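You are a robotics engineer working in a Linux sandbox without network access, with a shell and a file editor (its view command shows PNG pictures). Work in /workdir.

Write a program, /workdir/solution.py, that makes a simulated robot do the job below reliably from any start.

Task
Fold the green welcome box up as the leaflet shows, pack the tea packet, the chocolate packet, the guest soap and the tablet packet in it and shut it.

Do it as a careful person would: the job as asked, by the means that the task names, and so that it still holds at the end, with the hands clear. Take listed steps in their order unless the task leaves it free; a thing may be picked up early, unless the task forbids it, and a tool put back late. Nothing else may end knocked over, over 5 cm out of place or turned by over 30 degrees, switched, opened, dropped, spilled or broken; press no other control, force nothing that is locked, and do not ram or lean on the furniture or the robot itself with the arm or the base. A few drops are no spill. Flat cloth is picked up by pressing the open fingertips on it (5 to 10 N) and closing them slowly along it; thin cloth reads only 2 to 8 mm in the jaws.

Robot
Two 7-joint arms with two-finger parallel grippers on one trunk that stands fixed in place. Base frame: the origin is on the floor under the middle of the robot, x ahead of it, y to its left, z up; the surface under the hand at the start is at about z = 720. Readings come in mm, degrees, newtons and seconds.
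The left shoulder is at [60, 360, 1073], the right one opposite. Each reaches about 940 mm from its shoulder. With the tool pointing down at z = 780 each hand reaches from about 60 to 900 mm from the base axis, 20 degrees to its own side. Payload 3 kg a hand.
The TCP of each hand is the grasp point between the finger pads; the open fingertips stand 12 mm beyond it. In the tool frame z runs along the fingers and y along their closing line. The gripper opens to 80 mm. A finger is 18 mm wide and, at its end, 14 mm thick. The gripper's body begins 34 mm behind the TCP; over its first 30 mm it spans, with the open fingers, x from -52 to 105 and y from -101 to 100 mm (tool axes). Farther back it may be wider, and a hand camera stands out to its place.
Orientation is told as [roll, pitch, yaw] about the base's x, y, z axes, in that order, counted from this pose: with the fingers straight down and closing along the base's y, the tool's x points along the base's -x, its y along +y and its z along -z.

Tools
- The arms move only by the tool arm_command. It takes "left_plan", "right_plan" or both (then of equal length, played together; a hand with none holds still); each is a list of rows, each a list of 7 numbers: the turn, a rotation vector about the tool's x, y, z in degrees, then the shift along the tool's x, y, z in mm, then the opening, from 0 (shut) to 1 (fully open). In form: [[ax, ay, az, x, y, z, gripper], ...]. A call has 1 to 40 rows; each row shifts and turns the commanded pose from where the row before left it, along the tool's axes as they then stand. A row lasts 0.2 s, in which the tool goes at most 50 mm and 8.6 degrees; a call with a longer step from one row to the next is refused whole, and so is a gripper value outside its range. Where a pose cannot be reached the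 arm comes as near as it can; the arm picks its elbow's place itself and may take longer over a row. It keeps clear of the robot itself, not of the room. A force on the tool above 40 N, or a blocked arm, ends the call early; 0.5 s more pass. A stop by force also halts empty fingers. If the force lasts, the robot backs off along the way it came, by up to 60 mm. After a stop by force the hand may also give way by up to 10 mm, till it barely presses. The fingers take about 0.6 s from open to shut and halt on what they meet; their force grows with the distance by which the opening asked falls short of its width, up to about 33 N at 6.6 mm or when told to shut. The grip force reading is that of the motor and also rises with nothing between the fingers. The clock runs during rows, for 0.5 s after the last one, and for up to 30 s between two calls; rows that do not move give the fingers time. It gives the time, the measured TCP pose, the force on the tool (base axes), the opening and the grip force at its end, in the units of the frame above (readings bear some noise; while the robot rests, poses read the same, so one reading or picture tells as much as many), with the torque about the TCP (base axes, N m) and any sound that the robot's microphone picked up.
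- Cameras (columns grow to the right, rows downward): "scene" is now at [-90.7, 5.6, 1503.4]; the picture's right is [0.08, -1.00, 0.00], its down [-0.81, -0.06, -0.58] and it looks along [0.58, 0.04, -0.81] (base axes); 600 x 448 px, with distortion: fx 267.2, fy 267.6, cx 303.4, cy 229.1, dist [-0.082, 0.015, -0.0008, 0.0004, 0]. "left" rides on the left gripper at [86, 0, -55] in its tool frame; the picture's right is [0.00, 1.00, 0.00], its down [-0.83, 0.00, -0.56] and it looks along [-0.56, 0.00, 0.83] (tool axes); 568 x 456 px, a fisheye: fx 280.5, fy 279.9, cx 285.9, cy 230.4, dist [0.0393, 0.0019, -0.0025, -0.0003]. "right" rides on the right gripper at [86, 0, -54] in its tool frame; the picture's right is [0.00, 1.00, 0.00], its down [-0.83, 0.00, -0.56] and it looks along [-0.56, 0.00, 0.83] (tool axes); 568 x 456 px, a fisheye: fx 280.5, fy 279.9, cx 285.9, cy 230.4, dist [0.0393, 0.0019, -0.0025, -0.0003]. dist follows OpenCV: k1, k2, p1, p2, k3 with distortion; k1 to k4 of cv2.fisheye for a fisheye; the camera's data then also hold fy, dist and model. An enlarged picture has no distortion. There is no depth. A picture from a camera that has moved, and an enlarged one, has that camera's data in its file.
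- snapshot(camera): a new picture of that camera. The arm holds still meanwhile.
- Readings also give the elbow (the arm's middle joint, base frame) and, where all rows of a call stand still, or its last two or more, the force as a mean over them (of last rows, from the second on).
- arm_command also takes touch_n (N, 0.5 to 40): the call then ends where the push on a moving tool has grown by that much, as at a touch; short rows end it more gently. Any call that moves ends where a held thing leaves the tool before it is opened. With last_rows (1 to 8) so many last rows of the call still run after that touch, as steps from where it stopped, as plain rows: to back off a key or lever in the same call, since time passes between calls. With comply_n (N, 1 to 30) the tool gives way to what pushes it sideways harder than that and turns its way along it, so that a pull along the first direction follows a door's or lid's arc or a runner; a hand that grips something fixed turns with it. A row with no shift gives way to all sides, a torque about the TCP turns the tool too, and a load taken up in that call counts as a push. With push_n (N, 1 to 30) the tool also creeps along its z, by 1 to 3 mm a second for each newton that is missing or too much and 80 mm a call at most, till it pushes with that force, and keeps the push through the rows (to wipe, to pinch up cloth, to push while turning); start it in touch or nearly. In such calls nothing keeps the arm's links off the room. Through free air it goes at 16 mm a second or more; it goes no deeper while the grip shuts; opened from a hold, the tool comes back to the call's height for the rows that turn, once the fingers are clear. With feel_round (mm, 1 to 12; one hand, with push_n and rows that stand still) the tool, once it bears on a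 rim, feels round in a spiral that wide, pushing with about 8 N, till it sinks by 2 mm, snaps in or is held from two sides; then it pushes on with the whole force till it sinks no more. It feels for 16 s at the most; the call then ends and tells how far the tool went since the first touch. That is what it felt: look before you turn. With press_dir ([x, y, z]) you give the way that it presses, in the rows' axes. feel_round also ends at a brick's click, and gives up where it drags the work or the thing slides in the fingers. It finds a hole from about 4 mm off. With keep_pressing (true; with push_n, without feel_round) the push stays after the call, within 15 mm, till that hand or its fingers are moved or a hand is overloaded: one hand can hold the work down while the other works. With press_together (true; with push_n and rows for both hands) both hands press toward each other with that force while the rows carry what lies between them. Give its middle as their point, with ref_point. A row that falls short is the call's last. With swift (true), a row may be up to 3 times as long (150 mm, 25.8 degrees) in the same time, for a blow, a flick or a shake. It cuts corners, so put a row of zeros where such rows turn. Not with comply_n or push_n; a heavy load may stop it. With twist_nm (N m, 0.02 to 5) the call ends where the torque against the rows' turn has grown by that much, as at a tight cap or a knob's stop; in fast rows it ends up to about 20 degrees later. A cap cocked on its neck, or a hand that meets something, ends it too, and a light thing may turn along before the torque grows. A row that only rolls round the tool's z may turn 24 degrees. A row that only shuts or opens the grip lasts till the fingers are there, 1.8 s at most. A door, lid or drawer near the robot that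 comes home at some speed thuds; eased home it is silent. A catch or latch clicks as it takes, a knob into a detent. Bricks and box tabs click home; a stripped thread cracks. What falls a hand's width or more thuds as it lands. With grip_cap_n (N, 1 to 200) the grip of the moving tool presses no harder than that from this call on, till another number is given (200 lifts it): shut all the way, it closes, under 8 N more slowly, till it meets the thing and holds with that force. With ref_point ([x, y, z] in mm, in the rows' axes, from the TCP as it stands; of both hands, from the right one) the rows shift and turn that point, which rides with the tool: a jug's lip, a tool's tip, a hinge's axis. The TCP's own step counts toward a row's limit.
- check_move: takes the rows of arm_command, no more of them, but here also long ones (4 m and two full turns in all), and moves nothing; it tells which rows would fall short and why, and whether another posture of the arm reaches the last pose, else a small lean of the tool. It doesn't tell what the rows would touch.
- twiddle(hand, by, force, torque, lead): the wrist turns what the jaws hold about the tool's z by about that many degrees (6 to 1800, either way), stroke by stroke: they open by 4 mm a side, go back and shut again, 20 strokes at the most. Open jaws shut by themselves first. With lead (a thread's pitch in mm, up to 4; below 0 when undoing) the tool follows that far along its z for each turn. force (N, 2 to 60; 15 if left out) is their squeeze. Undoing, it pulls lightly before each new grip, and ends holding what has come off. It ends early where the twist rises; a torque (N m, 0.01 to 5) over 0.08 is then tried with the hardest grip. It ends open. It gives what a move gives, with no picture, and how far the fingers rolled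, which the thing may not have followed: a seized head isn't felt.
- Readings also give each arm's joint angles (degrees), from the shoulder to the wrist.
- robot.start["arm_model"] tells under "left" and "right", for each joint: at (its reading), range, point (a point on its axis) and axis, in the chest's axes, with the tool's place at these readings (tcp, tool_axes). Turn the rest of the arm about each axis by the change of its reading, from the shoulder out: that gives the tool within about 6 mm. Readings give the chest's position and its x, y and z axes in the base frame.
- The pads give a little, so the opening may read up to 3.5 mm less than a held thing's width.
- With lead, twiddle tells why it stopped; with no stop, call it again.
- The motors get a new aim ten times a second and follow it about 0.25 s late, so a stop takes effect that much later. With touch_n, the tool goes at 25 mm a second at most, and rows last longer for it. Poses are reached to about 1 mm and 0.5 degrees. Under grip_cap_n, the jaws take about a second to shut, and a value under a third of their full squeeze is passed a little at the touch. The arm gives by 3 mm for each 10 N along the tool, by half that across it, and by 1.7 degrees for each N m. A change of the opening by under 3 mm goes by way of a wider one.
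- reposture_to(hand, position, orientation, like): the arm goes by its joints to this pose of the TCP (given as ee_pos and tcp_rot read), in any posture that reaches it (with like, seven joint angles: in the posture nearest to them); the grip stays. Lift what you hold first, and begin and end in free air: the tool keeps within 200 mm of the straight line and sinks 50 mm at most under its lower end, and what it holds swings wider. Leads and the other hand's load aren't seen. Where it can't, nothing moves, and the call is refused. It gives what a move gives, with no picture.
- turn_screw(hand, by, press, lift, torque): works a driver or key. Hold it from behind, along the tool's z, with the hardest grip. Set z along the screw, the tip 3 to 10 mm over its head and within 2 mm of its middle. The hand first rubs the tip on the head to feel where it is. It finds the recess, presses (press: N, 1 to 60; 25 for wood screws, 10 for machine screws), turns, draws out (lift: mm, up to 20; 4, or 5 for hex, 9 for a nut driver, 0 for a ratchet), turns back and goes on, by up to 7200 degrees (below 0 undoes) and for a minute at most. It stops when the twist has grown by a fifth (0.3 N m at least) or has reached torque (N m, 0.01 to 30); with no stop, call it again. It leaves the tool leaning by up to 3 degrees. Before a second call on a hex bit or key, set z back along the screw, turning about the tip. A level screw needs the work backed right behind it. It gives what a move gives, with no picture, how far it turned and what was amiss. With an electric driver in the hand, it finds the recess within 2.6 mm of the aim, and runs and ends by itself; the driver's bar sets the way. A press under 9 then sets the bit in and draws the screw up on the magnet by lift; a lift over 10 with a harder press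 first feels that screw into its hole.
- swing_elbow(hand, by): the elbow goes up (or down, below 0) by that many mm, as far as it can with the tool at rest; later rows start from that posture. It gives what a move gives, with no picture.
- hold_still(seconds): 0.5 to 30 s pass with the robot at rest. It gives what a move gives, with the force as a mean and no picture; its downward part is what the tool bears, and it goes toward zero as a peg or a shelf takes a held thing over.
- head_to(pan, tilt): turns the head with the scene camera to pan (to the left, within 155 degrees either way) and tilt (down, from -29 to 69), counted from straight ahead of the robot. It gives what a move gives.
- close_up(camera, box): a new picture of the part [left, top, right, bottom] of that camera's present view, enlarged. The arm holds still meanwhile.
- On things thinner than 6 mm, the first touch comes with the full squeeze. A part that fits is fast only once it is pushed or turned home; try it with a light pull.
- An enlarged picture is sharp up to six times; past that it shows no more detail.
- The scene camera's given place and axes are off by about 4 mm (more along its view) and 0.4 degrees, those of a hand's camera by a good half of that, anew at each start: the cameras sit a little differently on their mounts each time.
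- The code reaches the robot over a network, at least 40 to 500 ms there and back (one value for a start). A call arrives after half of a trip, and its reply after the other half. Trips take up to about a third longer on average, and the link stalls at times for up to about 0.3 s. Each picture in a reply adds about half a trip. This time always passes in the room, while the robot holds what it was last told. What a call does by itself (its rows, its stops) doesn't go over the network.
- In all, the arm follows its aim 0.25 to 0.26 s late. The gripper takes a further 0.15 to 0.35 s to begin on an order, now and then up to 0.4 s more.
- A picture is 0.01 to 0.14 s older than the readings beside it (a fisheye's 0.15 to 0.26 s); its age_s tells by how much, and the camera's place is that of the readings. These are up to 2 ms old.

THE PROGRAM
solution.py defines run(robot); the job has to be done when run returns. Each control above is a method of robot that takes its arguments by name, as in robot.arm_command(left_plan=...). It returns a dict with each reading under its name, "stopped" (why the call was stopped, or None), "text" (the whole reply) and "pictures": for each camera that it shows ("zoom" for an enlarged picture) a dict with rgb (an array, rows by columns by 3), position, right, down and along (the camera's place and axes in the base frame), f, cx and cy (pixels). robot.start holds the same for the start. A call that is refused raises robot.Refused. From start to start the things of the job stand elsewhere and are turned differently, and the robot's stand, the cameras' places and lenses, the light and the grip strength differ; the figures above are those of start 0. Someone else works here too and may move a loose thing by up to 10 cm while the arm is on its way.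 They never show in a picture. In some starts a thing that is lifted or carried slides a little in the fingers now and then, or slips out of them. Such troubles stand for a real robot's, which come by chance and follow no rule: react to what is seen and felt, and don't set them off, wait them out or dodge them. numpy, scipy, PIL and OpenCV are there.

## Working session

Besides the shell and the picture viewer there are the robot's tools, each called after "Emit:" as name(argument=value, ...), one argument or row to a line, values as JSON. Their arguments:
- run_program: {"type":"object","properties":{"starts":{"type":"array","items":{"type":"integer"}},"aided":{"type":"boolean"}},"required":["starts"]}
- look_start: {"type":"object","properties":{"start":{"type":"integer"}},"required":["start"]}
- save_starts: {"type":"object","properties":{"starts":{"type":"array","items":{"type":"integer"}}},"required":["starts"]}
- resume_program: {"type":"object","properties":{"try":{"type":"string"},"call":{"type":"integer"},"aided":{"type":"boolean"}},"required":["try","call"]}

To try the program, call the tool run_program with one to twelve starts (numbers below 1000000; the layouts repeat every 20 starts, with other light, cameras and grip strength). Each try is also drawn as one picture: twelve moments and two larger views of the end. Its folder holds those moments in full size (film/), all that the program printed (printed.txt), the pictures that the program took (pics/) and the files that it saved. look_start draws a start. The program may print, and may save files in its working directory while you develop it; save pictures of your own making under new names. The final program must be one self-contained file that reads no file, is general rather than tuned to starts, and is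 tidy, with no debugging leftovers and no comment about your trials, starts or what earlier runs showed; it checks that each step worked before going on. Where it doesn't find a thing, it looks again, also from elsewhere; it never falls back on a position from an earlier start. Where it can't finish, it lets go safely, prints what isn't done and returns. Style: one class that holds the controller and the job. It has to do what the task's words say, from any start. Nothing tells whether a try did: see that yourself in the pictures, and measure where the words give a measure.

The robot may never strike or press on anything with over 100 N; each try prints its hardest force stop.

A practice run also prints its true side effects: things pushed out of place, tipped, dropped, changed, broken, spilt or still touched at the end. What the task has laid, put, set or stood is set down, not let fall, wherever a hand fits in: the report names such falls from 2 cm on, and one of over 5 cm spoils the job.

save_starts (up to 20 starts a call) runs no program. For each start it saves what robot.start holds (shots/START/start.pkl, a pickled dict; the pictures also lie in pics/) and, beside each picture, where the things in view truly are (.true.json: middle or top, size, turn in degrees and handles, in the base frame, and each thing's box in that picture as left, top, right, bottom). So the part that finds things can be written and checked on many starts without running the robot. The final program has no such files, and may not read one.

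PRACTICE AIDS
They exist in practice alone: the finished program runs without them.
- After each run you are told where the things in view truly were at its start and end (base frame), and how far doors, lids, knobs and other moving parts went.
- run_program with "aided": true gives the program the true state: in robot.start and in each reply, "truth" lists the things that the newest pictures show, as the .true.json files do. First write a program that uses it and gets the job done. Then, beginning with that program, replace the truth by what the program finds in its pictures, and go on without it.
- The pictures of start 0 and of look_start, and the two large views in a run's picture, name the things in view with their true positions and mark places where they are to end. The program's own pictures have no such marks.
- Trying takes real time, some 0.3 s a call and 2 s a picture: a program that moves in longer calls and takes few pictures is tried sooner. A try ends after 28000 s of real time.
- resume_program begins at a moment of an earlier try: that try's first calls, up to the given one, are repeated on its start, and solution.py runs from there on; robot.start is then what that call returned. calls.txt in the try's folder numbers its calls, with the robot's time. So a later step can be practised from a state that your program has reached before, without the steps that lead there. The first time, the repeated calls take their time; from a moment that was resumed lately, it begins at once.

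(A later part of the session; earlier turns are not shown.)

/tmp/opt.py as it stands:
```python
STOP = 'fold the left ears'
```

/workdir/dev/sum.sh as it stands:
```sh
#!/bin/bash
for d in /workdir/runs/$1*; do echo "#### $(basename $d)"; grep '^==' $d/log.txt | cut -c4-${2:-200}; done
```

Emit:
run_program(
  starts=[21,23,27,30],
  aided=true,
)

```text
start 21: the program ran to its end; ended at 561 s after 272 calls; force stops 9, the hardest at 49 N; side effects: none; picture: runs/081_start21/film.png
truly, at the start (base frame, mm): green welcome box middle [361.0, 70.0, 721.0], turned -114.0 degrees; tea packet middle [567.0, 378.0, 731.0], turned 121.0 degrees; green welcome box inside top [364.0, 68.0, 723.0], turned -114.0 degrees; chocolate packet middle [639.0, 247.0, 728.0], turned 138.0 degrees; guest soap middle [503.0, -205.0, 729.0], turned 59.0 degrees; tablet packet middle [530.0, -331.0, 729.0], turned -112.0 degrees; green welcome box left inner wall middle [439.0, 246.0, 721.0], turned to 0.0 degrees (shut 90.0, open 0.0); green welcome box left wall top middle [426.0, 217.0, 721.0], turned to 0.0 degrees (shut 90.0, open 0.0); green welcome box left outer wall middle [413.0, 187.0, 721.0], turned to -0.0 degrees (shut 90.0, open 0.0); green welcome box right lid wing middle [473.0, -99.0, 721.0], turned to 0.0 degrees (shut 90.0, open 0.0); green welcome box left back ear middle [487.0, 145.0, 721.0], turned to 0.0 degrees (shut 90.0, open 0.0); welcome box leaflet middle [769.0, -225.0, 853.0], turned -104.0 degrees; green welcome box left front ear middle [332.0, 214.0, 721.0], turned to -0.0 degrees (shut 90.0, open 0.0); green welcome box tuck flap middle [590.0, -32.0, 721.0], turned to -0.0 degrees (shut 90.0, open 0.0); green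 welcome box lid middle [516.0, 1.0, 721.0], turned to -0.0 degrees (shut 90.0, open 0.0); green welcome box right back ear middle [389.0, -74.0, 721.0], turned to 0.0 degrees (shut 90.0, open 0.0)
truly, at the end (base frame, mm): green welcome box middle [456.0, -2.0, 722.0], turned -90.0 degrees; tea packet middle [567.0, 378.0, 731.0], turned 121.0 degrees; green welcome box inside top [460.0, -2.0, 723.0], turned -90.0 degrees; chocolate packet middle [693.0, 345.0, 728.0], turned 179.0 degrees; guest soap middle [422.0, -344.0, 729.0], turned 0.0 degrees; tablet packet middle [530.0, -331.0, 729.0], turned -112.0 degrees; green welcome box right inner wall middle [456.0, -195.0, 722.0], turned to 0.1 degrees (shut 90.0, open 0.0); green welcome box left inner wall middle [455.0, 191.0, 722.0], turned to 0.0 degrees (shut 90.0, open 0.0); green welcome box right wall top middle [456.0, -163.0, 722.0], turned to -0.1 degrees (shut 90.0, open 0.0); green welcome box left wall top middle [455.0, 159.0, 722.0], turned to 0.1 degrees (shut 90.0, open 0.0); green welcome box right front ear middle [389.0, -122.0, 748.0], turned to 0.3 degrees (shut 90.0, open 0.0); green welcome box right outer wall middle [456.0, -130.0, 722.0], turned to 0.0 degrees (shut 90.0, open 0.0); green welcome box left front ear middle [389.0, 118.0, 748.0], turned to 0.1 degrees (shut 90.0, open 0.0); green welcome box left outer wall middle [455.0, 126.0, 722.0], turned to 0.0 degrees (shut 90.0, open 0.0); green welcome box right back ear middle [541.0, -121.0, 722.0], turned to 0.8 degrees (shut 90.0, open 0.0); green welcome box left back ear middle [540.0, 118.0, 722.0], turned to 0.7 degrees (shut 90.0, open 0.0)
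truly, parts that move: green welcome box left inner wall turns from 90 (shut) to 0 (open) degrees: 0 at the start, 0 to 0 on the way, 0 at the end; green welcome box left wall top turns from 90 (shut) to 0 (open) degrees: 0 at the start, 0 to 0.1 on the way, 0.1 at the end; green welcome box left outer wall turns from 90 (shut) to 0 (open) degrees: -0 at the start, -0 to 0.3 on the way, 0 at the end; green welcome box right lid wing turns from 90 (shut) to 0 (open) degrees: 0 at the start, 0 to 1.1 on the way, 0.3 at the end; green welcome box left back ear turns from 90 (shut) to 0 (open) degrees: 0 at the start, 0 to 2.1 on the way, 0.7 at the end; green welcome box left front ear turns from 90 (shut) to 0 (open) degrees: -0 at the start, -0 to 0.2 on the way, 0.1 at the end; green welcome box tuck flap turns from 90 (shut) to 0 (open) degrees: -0 at the start, -0.3 to 0.3 on the way, -0.1 at the end; green welcome box lid turns from 90 (shut) to 0 (open) degrees: -0 at the start, -0 to 2.7 on the way, 0.1 at the end
Trouble while trying to make room: stopped in row 7 (right hand): the force on the tool passed its limit at 40 N (the readings are from after the stop); the commanded pose is now the measured one
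Trouble while trying to make room: stopped in row 14 (right hand): the force on the tool passed its limit at 40 N (the readings are from after the stop); the commanded pose is now the measured one
Trouble while trying to lift the front edge: the fingertip did not reach the table beside the edge
Trouble while trying to fold the back wall: stopped in row 13 (left hand): the force on the tool passed its limit at 40 N (the readings are from after the stop); the commanded pose is now the measured one
Trouble while trying to fold the back wall: stopped in row 4 (right hand): the force on the tool passed its limit at 43 N (the readings are from after the stop); the commanded pose is now the measured one
Trouble while trying to fold the back wall: the fingertip did not reach the table beside the edge
Trouble while trying to fold the back wall: stopped in row 4 (right hand): the force on the tool passed its limit at 49 N (the readings are from after the stop); the commanded pose is now the measured one
Trouble while trying to fold the back wall: stopped in row 4 (right hand): the force on the tool passed its limit at 41 N (the readings are from after the stop); the commanded pose is now the measured one
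Not done: fold the back wall, fold the left ears, fold the right ears, raise the left wall, raise the right wall, roll in the right wall, roll in the left wall, pack the tea packet, pack the chocolate packet, pack the guest soap, pack the tablet packet, fold the flap, fold the left wing, fold the right wing, lower the lid, shut the lid

start 23: the program ran to its end; ended at 378 s after 160 calls; force stops 9, the hardest at 40 N; side effects: none; picture: runs/081_start23/film.png
truly, at the start (base frame, mm): green welcome box middle [447.0, 24.0, 721.0], turned -6.0 degrees; tea packet middle [718.0, 220.0, 731.0], turned 105.0 degrees; green welcome box inside top [448.0, 28.0, 723.0], turned -6.0 degrees; chocolate packet middle [698.0, 352.0, 728.0], turned 2.0 degrees; guest soap middle [469.0, -322.0, 729.0], turned 5.0 degrees; tablet packet middle [592.0, -278.0, 729.0], turned 77.0 degrees; green welcome box right lid wing middle [573.0, 183.0, 721.0], turned to 0.0 degrees (shut 90.0, open 0.0); green welcome box right back ear middle [575.0, 96.0, 721.0], turned to 0.0 degrees (shut 90.0, open 0.0); green welcome box lid middle [465.0, 194.0, 721.0], turned to -0.0 degrees (shut 90.0, open 0.0); green welcome box tuck flap middle [474.0, 274.0, 721.0], turned to -0.0 degrees (shut 90.0, open 0.0); green welcome box back wall middle [456.0, 110.0, 721.0], turned to -0.0 degrees (shut 90.0, open 0.0); green welcome box right front ear middle [558.0, -73.0, 721.0], turned to -0.0 degrees (shut 90.0, open 0.0); green welcome box front wall middle [438.0, -61.0, 721.0], turned to 0.0 degrees (shut 90.0, open 0.0); green welcome box right outer wall middle [575.0, 11.0, 721.0], turned to -0.0 degrees (shut 90.0, open 0.0); green welcome box right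 wall top middle [607.0, 7.0, 721.0], turned to 0.0 degrees (shut 90.0, open 0.0); green welcome box right inner wall middle [640.0, 4.0, 721.0], turned to 0.0 degrees (shut 90.0, open 0.0)
truly, at the end (base frame, mm): green welcome box middle [459.0, 12.0, 722.0], turned -87.0 degrees; tea packet middle [599.0, 390.0, 731.0], turned -179.0 degrees; green welcome box inside top [463.0, 13.0, 723.0], turned -87.0 degrees; chocolate packet middle [698.0, 352.0, 728.0], turned 2.0 degrees; guest soap middle [469.0, -322.0, 729.0], turned 5.0 degrees; tablet packet middle [591.0, -345.0, 729.0], turned 1.0 degrees; green welcome box left inner wall middle [450.0, 205.0, 722.0], turned to 0.0 degrees (shut 90.0, open 0.0); green welcome box right inner wall middle [468.0, -181.0, 723.0], turned to 0.8 degrees (shut 90.0, open 0.0); green welcome box left wall top middle [452.0, 173.0, 722.0], turned to -0.0 degrees (shut 90.0, open 0.0); green welcome box right wall top middle [467.0, -148.0, 722.0], turned to 0.7 degrees (shut 90.0, open 0.0); green welcome box left outer wall middle [453.0, 140.0, 722.0], turned to 0.2 degrees (shut 90.0, open 0.0); green welcome box left back ear middle [538.0, 135.0, 729.0], turned to 17.5 degrees (shut 90.0, open 0.0); green welcome box right outer wall middle [465.0, -116.0, 722.0], turned to 0.1 degrees (shut 90.0, open 0.0); green welcome box left front ear middle [369.0, 128.0, 722.0], turned to 0.1 degrees (shut 90.0, open 0.0); green welcome box right back ear middle [549.0, -103.0, 722.0], turned to -0.0 degrees (shut 90.0, open 0.0); green welcome box left lid wing middle [625.0, 128.0, 729.0], turned to 19.7 degrees (shut 90.0, open 0.0)
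truly, parts that move: green welcome box right lid wing turns from 90 (shut) to 0 (open) degrees: 0 at the start, 0 to 1.5 on the way, 1.3 at the end; green welcome box right back ear turns from 90 (shut) to 0 (open) degrees: 0 at the start, 0 to 4.1 on the way, -0 at the end; green welcome box lid turns from 90 (shut) to 0 (open) degrees: -0 at the start, -0 to 0.4 on the way, 0 at the end; green welcome box tuck flap turns from 90 (shut) to 0 (open) degrees: -0 at the start, -0.1 to 0.3 on the way, 0.3 at the end; green welcome box back wall turns from 90 (shut) to 0 (open) degrees: -0 at the start, -0.4 to 0.9 on the way, -0 at the end; green welcome box right front ear turns from 90 (shut) to 0 (open) degrees: -0 at the start, -2.4 to 1.3 on the way, 1.1 at the end; green welcome box front wall turns from 90 (shut) to 0 (open) degrees: 0 at the start, -0.1 to 0.1 on the way, -0.1 at the end; green welcome box right outer wall turns from 90 (shut) to 0 (open) degrees: -0 at the start, -0.1 to 6.7 on the way, 0.1 at the end
 stopped in row 5 (left hand): the force on the tool passed its limit at 40 N (the readings are from after the stop); the commanded pose is now the measured one
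Trouble while trying to make room: stopped in row 5 (left hand): the force on the tool passed its limit at 40 N (the readings are from after the stop); the commanded pose is now the measured one
Trouble while trying to make room: stopped in row 3 (left hand): the force on the tool passed its limit at 40 N (the readings are from after the stop); the commanded pose is now the measured one
Trouble while trying to make room: stopped in row 3 (left hand): the force on the tool passed its limit at 40 N (the readings are from after the stop); the commanded pose is now the measured one
Trouble while trying to make room: stopped in row 4 (left hand): the force on the tool passed its limit at 40 N (the readings are from after the stop); the commanded pose is now the measured one
Trouble while trying to make room: stopped in row 6 (left hand): the force on the tool passed its limit at 40 N (the readings are from after the stop); the commanded pose is now the measured one
Trouble while trying to make room: stopped in row 5 (left hand): the force on the tool passed its limit at 40 N (the readings are from after the stop); the commanded pose is now the measured one
Trouble while trying to lift the front edge: stopped (right hand): the arm was blocked (forearm on something outside); the commanded pose is now the measured one
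Trouble while trying to lift the front edge: stopped (right hand): the arm was blocked (forearm on something outside); the commanded pose is now the measured one
Trouble while trying to lift the front edge: stopped (right hand): the arm was blocked (forearm on something outside); the commanded pose is now the measured one
Trouble while trying to lift the front edge: stopped (right hand): the arm was blocked (forearm on something outside); the commanded pose is now the measured one
Trouble while trying to lift the front edge: stopped (right hand): the arm was blocked (forearm on something outside); the commanded pose is now the measured one
Not done: lift the front edge, fold the front wall, fold the back wall, fold the left ears, fold the right ears, raise the right wall, roll in the right wall, roll in the left wall, pack the tea packet, pack the chocolate packet, pack the guest soap, pack the tablet packet, fold the flap, fold the left wing, fold the right wing, lower the lid, shut the lid

start 27: the program ran to its end; ended at 479 s after 254 calls; force stops 1, the hardest at 40 N; side effects: none; picture: runs/081_start27/film.png
truly, at the start (base frame, mm): green welcome box middle [641.0, 92.0, 721.0], turned 92.0 degrees; tea packet middle [540.0, 380.0, 731.0], turned 142.0 degrees; green welcome box inside top [637.0, 92.0, 723.0], turned 92.0 degrees; chocolate packet middle [645.0, 400.0, 728.0], turned -111.0 degrees; guest soap middle [526.0, -193.0, 729.0], turned -166.0 degrees; tablet packet middle [615.0, -268.0, 729.0], turned -122.0 degrees; green welcome box left back ear middle [560.0, -30.0, 721.0], turned to 0.0 degrees (shut 90.0, open 0.0); green welcome box right inner wall middle [634.0, 285.0, 721.0], turned to 0.0 degrees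 (shut 90.0, open 0.0); green welcome box left inner wall middle [647.0, -101.0, 721.0], turned to 0.0 degrees (shut 90.0, open 0.0); green welcome box left wall top middle [646.0, -69.0, 721.0], turned to 0.0 degrees (shut 90.0, open 0.0); green welcome box right wall top middle [636.0, 253.0, 721.0], turned to 0.0 degrees (shut 90.0, open 0.0); green welcome box left lid wing middle [473.0, -22.0, 721.0], turned to 0.0 degrees (shut 90.0, open 0.0); green welcome box left outer wall middle [645.0, -36.0, 721.0], turned to -0.0 degrees (shut 90.0, open 0.0); green welcome box right outer wall middle [637.0, 220.0, 721.0], turned to -0.0 degrees (shut 90.0, open 0.0); green welcome box right back ear middle [552.0, 209.0, 721.0], turned to 0.0 degrees (shut 90.0, open 0.0); green welcome box right front ear middle [721.0, 215.0, 721.0], turned to -0.0 degrees (shut 90.0, open 0.0)
truly, at the end (base frame, mm): green welcome box middle [463.0, 0.0, 722.0], turned -90.0 degrees; tea packet middle [524.0, 433.0, 731.0], turned 180.0 degrees; green welcome box inside top [467.0, 0.0, 723.0], turned -90.0 degrees; chocolate packet middle [657.0, 390.0, 728.0], turned 0.0 degrees; guest soap middle [532.0, -344.0, 729.0], turned -180.0 degrees; tablet packet middle [619.0, -345.0, 729.0], turned 179.0 degrees; green welcome box left inner wall middle [463.0, 193.0, 722.0], turned to 0.1 degrees (shut 90.0, open 0.0); green welcome box right inner wall middle [463.0, -193.0, 722.0], turned to 0.1 degrees (shut 90.0, open 0.0); green welcome box left wall top middle [463.0, 161.0, 722.0], turned to 0.1 degrees (shut 90.0, open 0.0); green welcome box right wall top middle [463.0, -161.0, 722.0], turned to 0.1 degrees (shut 90.0, open 0.0); green welcome box left outer wall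 middle [463.0, 128.0, 722.0], turned to 0.0 degrees (shut 90.0, open 0.0); green welcome box right outer wall middle [463.0, -128.0, 722.0], turned to 0.0 degrees (shut 90.0, open 0.0); green welcome box left back ear middle [547.0, 120.0, 722.0], turned to 0.4 degrees (shut 90.0, open 0.0); green welcome box right back ear middle [548.0, -120.0, 722.0], turned to 1.2 degrees (shut 90.0, open 0.0); green welcome box left front ear middle [378.0, 119.0, 722.0], turned to 0.1 degrees (shut 90.0, open 0.0); green welcome box right front ear middle [378.0, -120.0, 722.0], turned to 0.1 degrees (shut 90.0, open 0.0)
truly, parts that move: green welcome box left back ear turns from 90 (shut) to 0 (open) degrees: 0 at the start, 0 to 0.4 on the way, 0.4 at the end; green welcome box right inner wall turns from 90 (shut) to 0 (open) degrees: 0 at the start, 0 to 0.1 on the way, 0.1 at the end; green welcome box left inner wall turns from 90 (shut) to 0 (open) degrees: 0 at the start, 0 to 0.1 on the way, 0.1 at the end; green welcome box left wall top turns from 90 (shut) to 0 (open) degrees: 0 at the start, 0 to 0.1 on the way, 0.1 at the end; green welcome box right wall top turns from 90 (shut) to 0 (open) degrees: 0 at the start, 0 to 0.1 on the way, 0.1 at the end; green welcome box left lid wing turns from 90 (shut) to 0 (open) degrees: 0 at the start, 0 to 0.5 on the way, 0.5 at the end; green welcome box left outer wall turns from 90 (shut) to 0 (open) degrees: -0 at the start, -0 to -0 on the way, 0 at the end; green welcome box right outer wall turns from 90 (shut) to 0 (open) degrees: -0 at the start, -0.1 to -0 on the way, 0 at the end
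Trouble while trying to make room: could not pick up the tea packet
Trouble while trying to make room: could not pick up the tea packet
Trouble while trying to make room: stopped in row 9 (right hand): the force on the tool passed its limit at 40 N (the readings are from after the stop); the commanded pose is now the measured one
Trouble while trying to lift the front edge: stopped (right hand): the arm was blocked (forearm on something outside); the commanded pose is now the measured one
Trouble while trying to lift the front edge: stopped (right hand): the arm was blocked (forearm on something outside); the commanded pose is now the measured one
Trouble while trying to lift the front edge: stopped (right hand): the arm was blocked (forearm on something outside); the commanded pose is now the measured one
Trouble while trying to lift the front edge: stopped (right hand): the arm was blocked (forearm on something outside); the commanded pose is now the measured one
Trouble while trying to lift the front edge: stopped (right hand): the arm was blocked (forearm on something outside); the commanded pose is now the measured one
Not done: lift the front edge, fold the front wall, fold the back wall, fold the left ears, fold the right ears, raise the left wall, raise the right wall, roll in the right wall, roll in the left wall, pack the tea packet, pack the chocolate packet, pack the guest soap, pack the tablet packet, fold the flap, fold the left wing, fold the right wing, lower the lid, shut the lid

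start 30: the program ran to its end; ended at 306 s after 138 calls; force stops 5, the hardest at 40 N; side effects: none; picture: runs/081_start30/film.png
truly, at the start (base frame, mm): green welcome box middle [415.0, 107.0, 721.0], turned -75.0 degrees; tea packet middle [518.0, 490.0, 731.0], turned 60.0 degrees; green welcome box inside top [419.0, 108.0, 723.0], turned -75.0 degrees; chocolate packet middle [635.0, 355.0, 728.0], turned -44.0 degrees; guest soap middle [547.0, -264.0, 729.0], turned 20.0 degrees; tablet packet middle [651.0, -121.0, 729.0], turned -61.0 degrees; green welcome box right wall top middle [456.0, -48.0, 721.0], turned to 0.0 degrees (shut 90.0, open 0.0); green welcome box right inner wall middle [465.0, -79.0, 721.0], turned to 0.0 degrees (shut 90.0, open 0.0); green welcome box right outer wall middle [448.0, -17.0, 721.0], turned to -0.0 degrees (shut 90.0, open 0.0); green welcome box right back ear middle [528.0, 13.0, 721.0], turned to 0.0 degrees (shut 90.0, open 0.0); green welcome box right front ear middle [364.0, -30.0, 721.0], turned to -0.0 degrees (shut 90.0, open 0.0); green welcome box right lid wing middle [609.0, 46.0, 721.0], turned to 0.0 degrees (shut 90.0, open 0.0); green welcome box back wall middle [499.0, 129.0, 721.0], turned to -0.0 degrees (shut 90.0, open 0.0); green welcome box front wall middle [332.0, 85.0, 721.0], turned to 0.0 degrees (shut 90.0, open 0.0); green welcome box lid middle [580.0, 151.0, 721.0], turned to -0.0 degrees (shut 90.0, open 0.0); green welcome box tuck flap middle [658.0, 171.0, 721.0], turned to -0.0 degrees (shut 90.0, open 0.0)
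truly, at the end (base frame, mm): green welcome box middle [462.0, 1.0, 721.0], turned -89.0 degrees; tea packet middle [518.0, 490.0, 731.0], turned 60.0 degrees; green welcome box inside top [466.0, 1.0, 723.0], turned -89.0 degrees; chocolate packet middle [635.0, 355.0, 728.0], turned -44.0 degrees; guest soap middle [551.0, -345.0, 729.0], turned 0.0 degrees; tablet packet middle [465.0, -346.0, 729.0], turned -180.0 degrees; green welcome box left inner wall middle [459.0, 194.0, 722.0], turned to -0.0 degrees (shut 90.0, open 0.0); green welcome box right inner wall middle [465.0, -192.0, 723.0], turned to 1.0 degrees (shut 90.0, open 0.0); green welcome box left wall top middle [460.0, 162.0, 722.0], turned to 0.1 degrees (shut 90.0, open 0.0); green welcome box right wall top middle [465.0, -160.0, 722.0], turned to 0.9 degrees (shut 90.0, open 0.0); green welcome box left outer wall middle [460.0, 129.0, 722.0], turned to 0.0 degrees (shut 90.0, open 0.0); green welcome box left back ear middle [545.0, 121.0, 729.0], turned to 17.2 degrees (shut 90.0, open 0.0); green welcome box right outer wall middle [464.0, -127.0, 722.0], turned to 0.1 degrees (shut 90.0, open 0.0); green welcome box right back ear middle [549.0, -117.0, 722.0], turned to 0.1 degrees (shut 90.0, open 0.0); green welcome box left front ear middle [376.0, 119.0, 722.0], turned to 0.1 degrees (shut 90.0, open 0.0); green welcome box right front ear middle [380.0, -120.0, 722.0], turned to 0.6 degrees (shut 90.0, open 0.0)
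truly, parts that move: green welcome box right wall top turns from 90 (shut) to 0 (open) degrees: 0 at the start, 0 to 1.7 on the way, 0.9 at the end; green welcome box right inner wall turns from 90 (shut) to 0 (open) degrees: 0 at the start, 0 to 1.4 on the way, 1 at the end; green welcome box right outer wall turns from 90 (shut) to 0 (open) degrees: -0 at the start, -0 to 4 on the way, 0.1 at the end; green welcome box right back ear turns from 90 (shut) to 0 (open) degrees: 0 at the start, -0.5 to 1.6 on the way, 0.1 at the end; green welcome box right front ear turns from 90 (shut) to 0 (open) degrees: -0 at the start, -0 to 0.7 on the way, 0.6 at the end; green welcome box right lid wing turns from 90 (shut) to 0 (open) degrees: 0 at the start, 0 to 0.5 on the way, 0.5 at the end; green welcome box back wall turns from 90 (shut) to 0 (open) degrees: -0 at the start, -0.1 to -0 on the way, -0 at the end; green welcome box front wall turns from 90 (shut) to 0 (open) degrees: 0 at the start, 0 to 0 on the way, -0 at the end
Trouble while trying to make room: stopped in row 7 (left hand): the force on the tool passed its limit at 40 N (the readings are from after the stop); the commanded pose is now the measured one
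Trouble while trying to make room: stopped in row 4 (left hand): the force on the tool passed its limit at 40 N (the readings are from after the stop); the commanded pose is now the measured one
Trouble while trying to make room: stopped in row 5 (left hand): the force on the tool passed its limit at 40 N (the readings are from after the stop); the commanded pose is now the measured one
Trouble while trying to make room: stopped in row 5 (left hand): the force on the tool passed its limit at 40 N (the readings are from after the stop); the commanded pose is now the measured one
Trouble while trying to make room: stopped in row 5 (left hand): the force on the tool passed its limit at 40 N (the readings are from after the stop); the commanded pose is now the measured one
Trouble while trying to lift the front edge: stopped (right hand): the arm was blocked (forearm on something outside); the commanded pose is now the measured one
Trouble while trying to lift the front edge: stopped (right hand): the arm was blocked (forearm on something outside); the commanded pose is now the measured one
Trouble while trying to lift the front edge: stopped (right hand): the arm was blocked (forearm on something outside); the commanded pose is now the measured one
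Trouble while trying to lift the front edge: stopped (right hand): the arm was blocked (forearm on something outside); the commanded pose is now the measured one
Trouble while trying to lift the front edge: stopped (right hand): the arm was blocked (forearm on something outside); the commanded pose is now the measured one
Not done: lift the front edge, fold the front wall, fold the back wall, fold the left ears, fold the right ears, raise the left wall, raise the right wall, roll in the right wall, roll in the left wall, pack the tea packet, pack the chocolate packet, pack the guest soap, pack the tablet packet, fold the flap, fold the left wing, fold the right wing, lower the lid, shut the lid
```

```bash
cd /workdir/dev; echo 'def print(*a): log("== PRINT", " ".join(map(str, a))[:90]) if not str(a[0]).startswith("Trouble") else None' >> x3.py; ./sum.sh 081_start21 130;  ./sum.sh 081_start27 130 | head -24; ./sum.sh 081_start23 130 | head -14; ./sum.sh 081_start30 130 | head -14
```

```text
#### 081_start21
  see [361.3  70.7 335.8] err [ 0.3  0.7 -0.2] 
  head error [ 0.3  7.6  1.9 -0.3  0.  -0.1]
  edge 16 leaflet [ 734.8 -217.9] -15.4
STEP make room call 12 t20 real 19 clicks 0
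  packets tea [567. 377. 120.] cho [637. 246. 136.] tab [ 530. -333.   68.] gue [ 503. -204.   60.]
  packets tea [567. 377. 120.] cho [692. 340.   0.] tab [ 530. -333.   68.] gue [ 420. -342.    0.]
  see [361.2  70.4 -24.1] err [ 0.2  0.4 -0.1] Rfronte 3/?, Rbackea -4/0
STEP make room call 40 t98 real 142 clicks 0
  TROUBLE RuntimeError: stopped in row 7 (right hand): the force on the tool passed its limit at 40 N (the readings are from af
  see [388.8  72.6 -20.3] err [ 0.8  0.6 -0.3] Rfronte 4/?, Rbackea -5/1
STEP make room call 54 t121 real 167 clicks 0
  TROUBLE RuntimeError: stopped in row 14 (right hand): the force on the tool passed its limit at 40 N (the readings are from a
  see [420.6  48.5  -8. ] err [ 0.6  0.5 -0. ] Lfronte 4/0, Rfronte 5/?, Rbackea -4/1
STEP make room call 71 t154 real 194 clicks 0
  see [452.3   0.4   0.7] err [-0.7  0.4 -0.3] Lfronte 3/0, Rfronte 5/0
STEP lift the front edge call 80 t176 real 208 clicks 0
  TROUBLE RuntimeError: the fingertip did not reach the table beside the edge
  see [452.2   0.7   0.6] err [-0.8  0.7 -0.4] Lfronte 4/0, Rfronte 6/0
STEP lift the front edge call 96 t211 real 233 clicks 0
  see [450.8   1.4   0.5] err [-1.2  0.4 -0.5] front 17/?, Rfronte 5/0
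STEP fold the front wall call 118 t249 real 269 clicks 0
  see [455.8   1.7   0.2] err [ 1.8  0.7 -0.8] front 73/?, Lbackea -5/1
STEP fold the back wall call 134 t290 real 310 clicks 0
  TROUBLE RuntimeError: stopped in row 13 (left hand): the force on the tool passed its limit at 40 N (the readings are from af
  see [456.8   0.8   0.5] err [ 1.8  0.8 -0.5] front 73/?, Lbackea -5/1, Linner 5/0
STEP fold the back wall call 147 t319 real 333 clicks 0
  TROUBLE RuntimeError: stopped in row 4 (right hand): the force on the tool passed its limit at 43 N (the readings are from af
  see [426.9  -1.2   2.4] err [ 1.9  0.8 -0.6] front 72/?, Lbackea -5/1, Linner 5/0
STEP make room call 173 t359 real 378 clicks 0
  see [457.3  -0.6   0. ] err [2.3 0.4 0. ] front 70/?, Lbackea -5/1, Linner 5/0, Rbackea -3/1, Rinner 3/0
STEP fold the back wall call 184 t389 real 398 clicks 0
  TROUBLE RuntimeError: the fingertip did not reach the table beside the edge
  see [457.2  -0.4  -0. ] err [ 2.2  0.6 -0. ] front 71/?, Lbackea -5/1, Linner 4/0, Rinner 3/0
STEP fold the back wall call 200 t424 real 426 clicks 0
  TROUBLE RuntimeError: stopped in row 4 (right hand): the force on the tool passed its limit at 49 N (the readings are from af
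  see [434.   -3.4   1.8] err [ 2.   0.6 -0.2] front 70/?, Lbackea -5/1, Louter -4/-0, Linner 6/0, Rinner 3/1
STEP make room call 225 t466 real 465 clicks 0
  see [457.6   0.1  -0.3] err [ 2.6  1.1 -0.3] front 68/?, Lbackea -5/1, Louter -4/-0, Linner 6/0, Rbackea -3/1
STEP fold the back wall call 236 t491 real 485 clicks 0
  TROUBLE RuntimeError: stopped in row 4 (right hand): the force on the tool passed its limit at 41 N (the readings are from af
  see [435.7  -4.5   1.8] err [ 1.7  1.5 -0.2] front 69/?, Lbackea -5/1, Louter -3/0, Linner 5/0, Rinner 4/0
STEP make room call 261 t536 real 529 clicks 0
  see [457.6  -0.7  -0.2] err [ 1.6  1.3 -0.2] front 67/?, Lbackea -4/1, Linner 5/0, Rinner 3/0
END t561 real 548
#### 081_start27
  see [641.   91.2 181.7] err [-0.  -0.8 -0.3] 
  head error [ 0.2 -4.2  5.  -0.3 -0.5 -0.5]
  edge 330 leaflet [872.2 -54.5] -5.7
STEP make room call 12 t22 real 20 clicks 0
  packets tea [539. 377. 144.] cho [647. 397.  68.] tab [ 615. -267.   56.] gue [ 525. -191.   16.]
  packets tea [540. 386.   0.] cho [658. 386.   0.] tab [ 618. -344.    0.] gue [ 530. -342.    0.]
  TROUBLE RuntimeError: could not pick up the tea packet
  see [ 640.8   91.2 -178.4] err [-0.2 -0.8 -0.4] Lbackea 3/?
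STEP make room call 151 t251 real 252 clicks 0
  packets tea [540. 366.   0.] cho [658. 386.   0.] tab [ 618. -344.    0.] gue [ 530. -342.    0.]
  TROUBLE RuntimeError: could not pick up the tea packet
  see [ 640.5   91.1 -178.4] err [-0.5 -0.9 -0.4] Lbackea 4/?
STEP make room call 200 t341 real 342 clicks 0
  packets tea [524. 430.   0.] cho [658. 386.   0.] tab [ 618. -344.    0.] gue [ 528. -342.    0.]
  see [ 640.8   90.8 -178.4] err [-0.2 -1.2 -0.4] Lbackea 4/?
STEP make room call 205 t373 real 384 clicks 0
  TROUBLE RuntimeError: stopped in row 9 (right hand): the force on the tool passed its limit at 40 N (the readings are from af
  see [ 607.1  118.2 -135. ] err [ 0.1 -1.8 -0. ] Lbackea 3/?, Rfronte -4/-0
STEP make room call 220 t401 real 412 clicks 0
  see [498.7  63.3 -43.2] err [ 1.7 -0.7 -0.2] Rbackea -3/0
STEP make room call 232 t428 real 435 clicks 0
  see [463.4  -0.4  -0.1] err [ 0.4 -0.4 -0.1] Lfronte 3/0, Rfronte 3/0
STEP lift the front edge call 242 t450 real 454 clicks 0
#### 081_start23
  see [448.3  24.1  84.1] err [1.3 0.1 0.1] 
  head error [ 4.7 -4.  -1.7 -0.2  0.5 -0.2]
  edge 16 leaflet [ 818.3 -137.4] 1.6
STEP make room call 12 t24 real 20 clicks 0
  packets tea [719. 217. 108.] cho [696. 348.   0.] tab [ 592. -276.   76.] gue [ 469. -322.    8.]
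  packets tea [597. 385.   4.] cho [696. 348.   4.] tab [ 592. -344.    0.] gue [ 470. -320.    4.]
  see [448.5  24.3  84. ] err [ 1.5  0.3 -0. ] 
STEP make room call 40 t113 real 155 clicks 0
  TROUBLE RuntimeError: stopped in row 7 (left hand): the force on the tool passed its limit at 40 N (the readings are from aft
  see [445.   24.7  72.6] err [ 1.  -0.3 -0.4] Lfronte 5/?
STEP make room call 53 t141 real 174 clicks 0
  TROUBLE RuntimeError: stopped in row 5 (left hand): the force on the tool passed its limit at 40 N (the readings are from aft
  see [449.  -35.1  79.9] err [ 1.  -0.1 -0.1] Lwing 12/13, Louter 6/?
#### 081_start30
  see [416.5 106.9  15.1] err [ 1.5 -0.1  0.1] 
  head error [-1.7  0.7 -7.3 -0.2 -0.2  0.5]
  edge 282 leaflet [804.9   3.3] -14.4
STEP make room call 12 t23 real 22 clicks 0
  packets tea [517. 488.  60.] cho [634. 355. 136.] tab [ 653. -121.  120.] gue [ 548. -261.   20.]
  packets tea [516. 487.  60.] cho [634. 355. 136.] tab [ 468. -342.    0.] gue [ 552. -342.    0.]
  see [416.  106.9  15. ] err [ 1.  -0.1  0. ] Lfronte 3/-0, Rfronte 4/?
STEP make room call 40 t105 real 145 clicks 0
  TROUBLE RuntimeError: stopped in row 7 (left hand): the force on the tool passed its limit at 40 N (the readings are from aft
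  see [423.9  85.9  11. ] err [ 0.9 -0.1 -0. ] Lfronte 4/0, Lbackea 7/13, Rfronte 4/?
STEP make room call 53 t131 real 164 clicks 0
  TROUBLE RuntimeError: stopped in row 4 (left hand): the force on the tool passed its limit at 40 N (the readings are from aft
  see [421.2  85.4  11.5] err [ 1.2 -0.6  0.5] Lfronte 5/0, Lbackea 14/17, Rfronte 6/?, Rbackea -3/?
```

```bash
cd /workdir/runs; grep -n 'slide_blank' 081_start21/log.txt | cut -c1-170 | head -30; grep -n 'slide_blank' 081_start30/log.txt | cut -c1-170 | head -12; grep -h 'lift_front' 081_start30/log.txt | cut -c1-210 | head -4;  grep -h 'lift_front' 081_start21/log.txt | cut -c1-210 | head -3
```

```text
51:41 t103.3 make_room.slide_blank l[-74.9 167.1   7.6] F[-1.  0. -1.] g0.0 r[ 176.6 -157.8   11.8] F[-0.  0. -0.] g0.3   B(361,70,-24,t0)
52:42 t104.0 make_room.slide_blank l[-74.9 167.4   5.5] F[ 0.  0. -0.] g0.0   B(361,70,-24,t0)
53:43 t106.4 make_room.slide_blank l[-74.  166.4   0.5] F[-0.  0. -1.] g0.0 STOP 9 (left hand): F touch; the commanded pose now lies on   B(361,70,-24,t0)
54:44 t107.1 make_room.slide_blank r[ 179.9 -156.9    4.4] F[-0.  1.  1.] g0.3   B(361,70,-24,t0)
55:45 t109.2 make_room.slide_blank r[ 179.8 -157.1    0.3] F[-0. -1.  1.] g0.3 STOP 8 (right hand): F touch; the commanded pose now lies on  B(361,70,-24,t0)
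56:46 t111.2 make_room.slide_blank l[-62.8 153.2   0.2] F[ 1. -0. -0.] g0.0 r[ 213.1 -141.6    0.6] F[0. 0. 1.] g0.3 STOP 7 (right hand): F passed its limit at 40 N (the 
68:55 t131.7 make_room.slide_blank l[ 70.9 166.9  12. ] F[ 0. -0. -0.] g0.0 r[ -71.5 -170.5    9.7] F[-1.  0. -0.] g0.0   B(388,72,-20,t0)
69:56 t132.5 make_room.slide_blank l[ 75.2 167.    4.3] F[-0. -0. -0.] g0.0   B(388,72,-20,t0)
70:57 t134.2 make_room.slide_blank l[ 75.1 167.5   0.3] F[ 0. -0. -0.] g0.0 STOP 6 (left hand): F touch; the commanded pose now lies on   B(388,72,-20,t0)
71:58 t135.0 make_room.slide_blank r[ -74.3 -167.1    5.5] F[-0. -0. -1.] g0.0   B(388,72,-20,t0)
72:59 t137.3 make_room.slide_blank r[ -75.4 -167.5    0.5] F[1. 0. 0.] g0.0 STOP 8 (right hand): F touch; the commanded pose now lies on  B(388,72,-20,t0)
73:60 t140.6 make_room.slide_blank l[ 84.5 149.5   1.5] F[-1.  0.  0.] g0.0 r[  11.7 -197.9    3.4] F[1. 1. 1.] g1.4 STOP 14 (right hand): F passed its limit at 40 N (the
88:72 t164.6 make_room.slide_blank l[ 72.2 167.9  10.3] F[ 0.  0. -0.] g0.0 r[ -70.  -166.5    5.2] F[-1.  0.  0.] g0.0   B(420,48,-8,t0)
89:73 t165.3 make_room.slide_blank l[ 72.5 165.8   4.8] F[ 0.  0. -0.] g0.0   B(420,48,-8,t0)
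90:74 t167.7 make_room.slide_blank l[ 72.7 167.1   0.2] F[ 0. -0. -0.] g0.0 STOP 9 (left hand): F touch; the commanded pose now lies on   B(420,48,-8,t0)
91:75 t168.4 make_room.slide_blank r[ -72.6 -165.7    5.2] F[-0. -1.  0.] g0.0   B(420,48,-8,t0)
92:76 t170.7 make_room.slide_blank r[ -72.9 -165.7    0.3] F[-1. -1.  3.] g0.0 STOP 8 (right hand): F touch; the commanded pose now lies on  B(420,48,-8,t0)
93:77 t172.9 make_room.slide_blank l[ 85.1 126.5   0.4] F[1. 3. 0.] g0.0 r[  -1.3 -212.3    0.6] F[-2. -3.  0.] g0.0   B(453,0,1,t0)
94:78 t174.1 make_room.slide_blank l[ 69.  162.5  58.7] F[ 0.  0. -1.] g0.0 r[ -68.8 -164.7   59.1] F[ 0. -0. -1.] g0.0   B(453,0,1,t0)
51:41 t111.9 make_room.slide_blank l[ 72.9 166.6  10.7] F[ 0. -0.  0.] g0.0 r[  75.3 -167.2   10.6] F[-0.  1.  0.] g0.0   B(415,107,15,t0)
52:42 t112.8 make_room.slide_blank l[ 73.4 166.7   4.8] F[ 0. -0.  0.] g0.0   B(415,107,15,t0)
53:43 t115.1 make_room.slide_blank l[ 74.7 165.9   0.4] F[-0. -0.  0.] g0.0 STOP 8 (left hand): F touch; the commanded pose now lies on   B(415,107,15,t0)
54:44 t116.0 make_room.slide_blank r[  73.7 -166.7    4.7] F[1. 0. 0.] g0.0   B(415,107,15,t0)
55:45 t118.4 make_room.slide_blank r[  73.5 -166.6    0.3] F[0. 0. 1.] g0.0 STOP 8 (right hand): F touch; the commanded pose now lies on  B(415,107,15,t0)
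56:46 t120.3 make_room.slide_blank l[ 87.3 120.4   0.5] F[-0.  0.  1.] g0.0 r[  62.1 -202.7    0.4] F[-0. -0.  1.] g0.0 STOP 7 (left hand): F passed its limit at 40 N (th
67:54 t138.2 make_room.slide_blank l[ 73.1 165.8   9.5] F[-0.  1. -0.] g0.2 r[  70.6 -166.8   10. ] F[0. 1. 0.] g0.2  lebaea:13 B(423,86,11,t0)
68:55 t139.2 make_room.slide_blank l[ 73.2 165.6   5.5] F[-0.  0. -0.] g0.2  lebaea:13 B(423,86,11,t0)
69:56 t141.6 make_room.slide_blank l[ 72.5 166.1   0.3] F[-2.  0. -1.] g0.2 STOP 9 (left hand): F touch; the commanded pose now lies on  lebaea:13 B(423,86,11,t0)
70:57 t142.5 make_room.slide_blank r[  73.4 -166.     5.6] F[-0. -0. -0.] g0.2  lebaea:13 B(423,86,11,t0)
71:58 t144.8 make_room.slide_blank r[  72.8 -165.9    0.4] F[-1. -1. -0.] g0.2 STOP 8 (right hand): F touch; the commanded pose now lies on lebaea:13 B(423,86,11,t0)
72:59 t146.4 make_room.slide_blank l[ 74.6 154.3   2.9] F[1. 5. 4.] g13.4 r[  68.2 -174.2    0.9] F[ 1. -6.  1.] g0.2 STOP 4 (left hand): F passed its limit at 40 N (the 
125 t280.4 lift_front.reach r[ 469.1 -266.6  953. ] F[ 0. -0. -0.] g0.0 J[ -71.   28.   88.  131.  -25.   76. -134.] ELBOW-479 stopped (right hand): the arm was blocked (forearm on someth the right forearm lean
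131 t291.5 lift_front.reach r[ 479.2 -329.3  981.2] F[ 0. -0.  0.] g24.1 J[ -84.   23.   94.  130.  -23.   79. -145.] stopped (right hand): the arm was blocked (forearm on someth the right forearm leant on some
133 t297.3 lift_front.reach r[ 478.2 -329.3  981.5] F[-0. -0. -0.] g24.1 J[ -85.   23.   94.  130.  -22.   79. -148.] stopped (right hand): the arm was blocked (forearm on someth the right forearm leant on some
135 t301.4 lift_front.reach r[ 477.8 -329.4  982.6] F[ 0.  0. -0.] g24.1 J[ -86.   22.   95.  130.  -22.   78. -150.] stopped (right hand): the arm was blocked (forearm on someth the right forearm leant on some
81 t183.1 lift_front.reach r[ 479.7 -329.9  980.2] F[ 0. -0. -0.] g0.0 J[ -84.   45.   95.  129.  -36.   86. -145.] ELBOW-570   B(453,0,1,t0)
82 t186.0 lift_front.reach r[10.6  0.8 25.3] F[-0. -0.  0.] g80.0 J[ -15.   63.   56.  109.  -44.   60. -117.]   B(453,0,1,t0)
83 t187.2 lift_front.hold_down r[ 9.5 -0.6 11. ] F[-0. -1. -1.] g80.0   B(453,0,1,t0)
```

```bash
cd /workdir/dev; ls; wc -l src/*.py; cat mk3.sh; cat mk2.sh; cat sum.sh
```

```text
arm0.py
cat.py
common.py
e1.py
e10.py
e11.py
e12.py
e13.py
e14.py
e15.py
e16.py
e17.py
e18.py
e19.py
e2.py
e20.py
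e21.py
e22.py
e23.py
e24.py
e25.py
e26.py
e27.py
e28.py
e29.py
e3.py
e30.py
e31.py
e32.py
e33.py
e34.py
e35.py
e36.py
e37.py
e38.py
e39.py
e4.py
e40.py
e41.py
e42.py
e43.py
e44.py
e45.py
e46.py
e47.py
e5.py
e6.py
e7.py
e8.py
e9.py
geo.py
geom.py
kin.py
last.sh
lib.py
map.py
mk.sh
mk2.sh
mk3.sh
ov.py
pk.py
poses.npy
rect.npy
rect.py
sheet.py
src
steps.py
sum.sh
t1.py
t10.py
t11.py
t12.py
t13.py
t14.py
t15.py
t16.py
t17.py
t18.py
t19.py
t2.py
t3.py
t4.py
t5.py
t6.py
t7.py
t8.py
t9.py
vt.py
x1.py
x2.py
x3.py
x_base.py
  170 src/a_head.py
  145 src/b_pictures.py
  230 src/c_motion.py
  167 src/d_sight.py
  120 src/e_room.py
  110 src/f_packets.py
  256 src/g_walls.py
  121 src/h_lid.py
   84 src/i_job.py
 1403 total
#!/bin/bash
# mk3.sh [stop step] [run call]
cd /workdir/dev; : > /tmp/opt.py
[ -n "$1" ] && echo "STOP = '$1'" >> /tmp/opt.py
[ -n "$2" ] && echo "STATE = '$(cat ../runs/$2/state_$3.txt)'" >> /tmp/opt.py
./mk2.sh x3.py /tmp/opt.py
#!/bin/bash
cd /workdir/dev; cat src/*.py > /tmp/core.py
if [ $# -gt 0 ]; then cat /tmp/core.py arm0.py x_base.py "$@" > ../solution.py; else cp /tmp/core.py ../solution.py; fi
python3 -m py_compile ../solution.py && python3 -m pyflakes ../solution.py 2>/dev/null | head
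#!/bin/bash
for d in /workdir/runs/$1*; do echo "#### $(basename $d)"; grep '^==' $d/log.txt | cut -c4-${2:-200}; done
```

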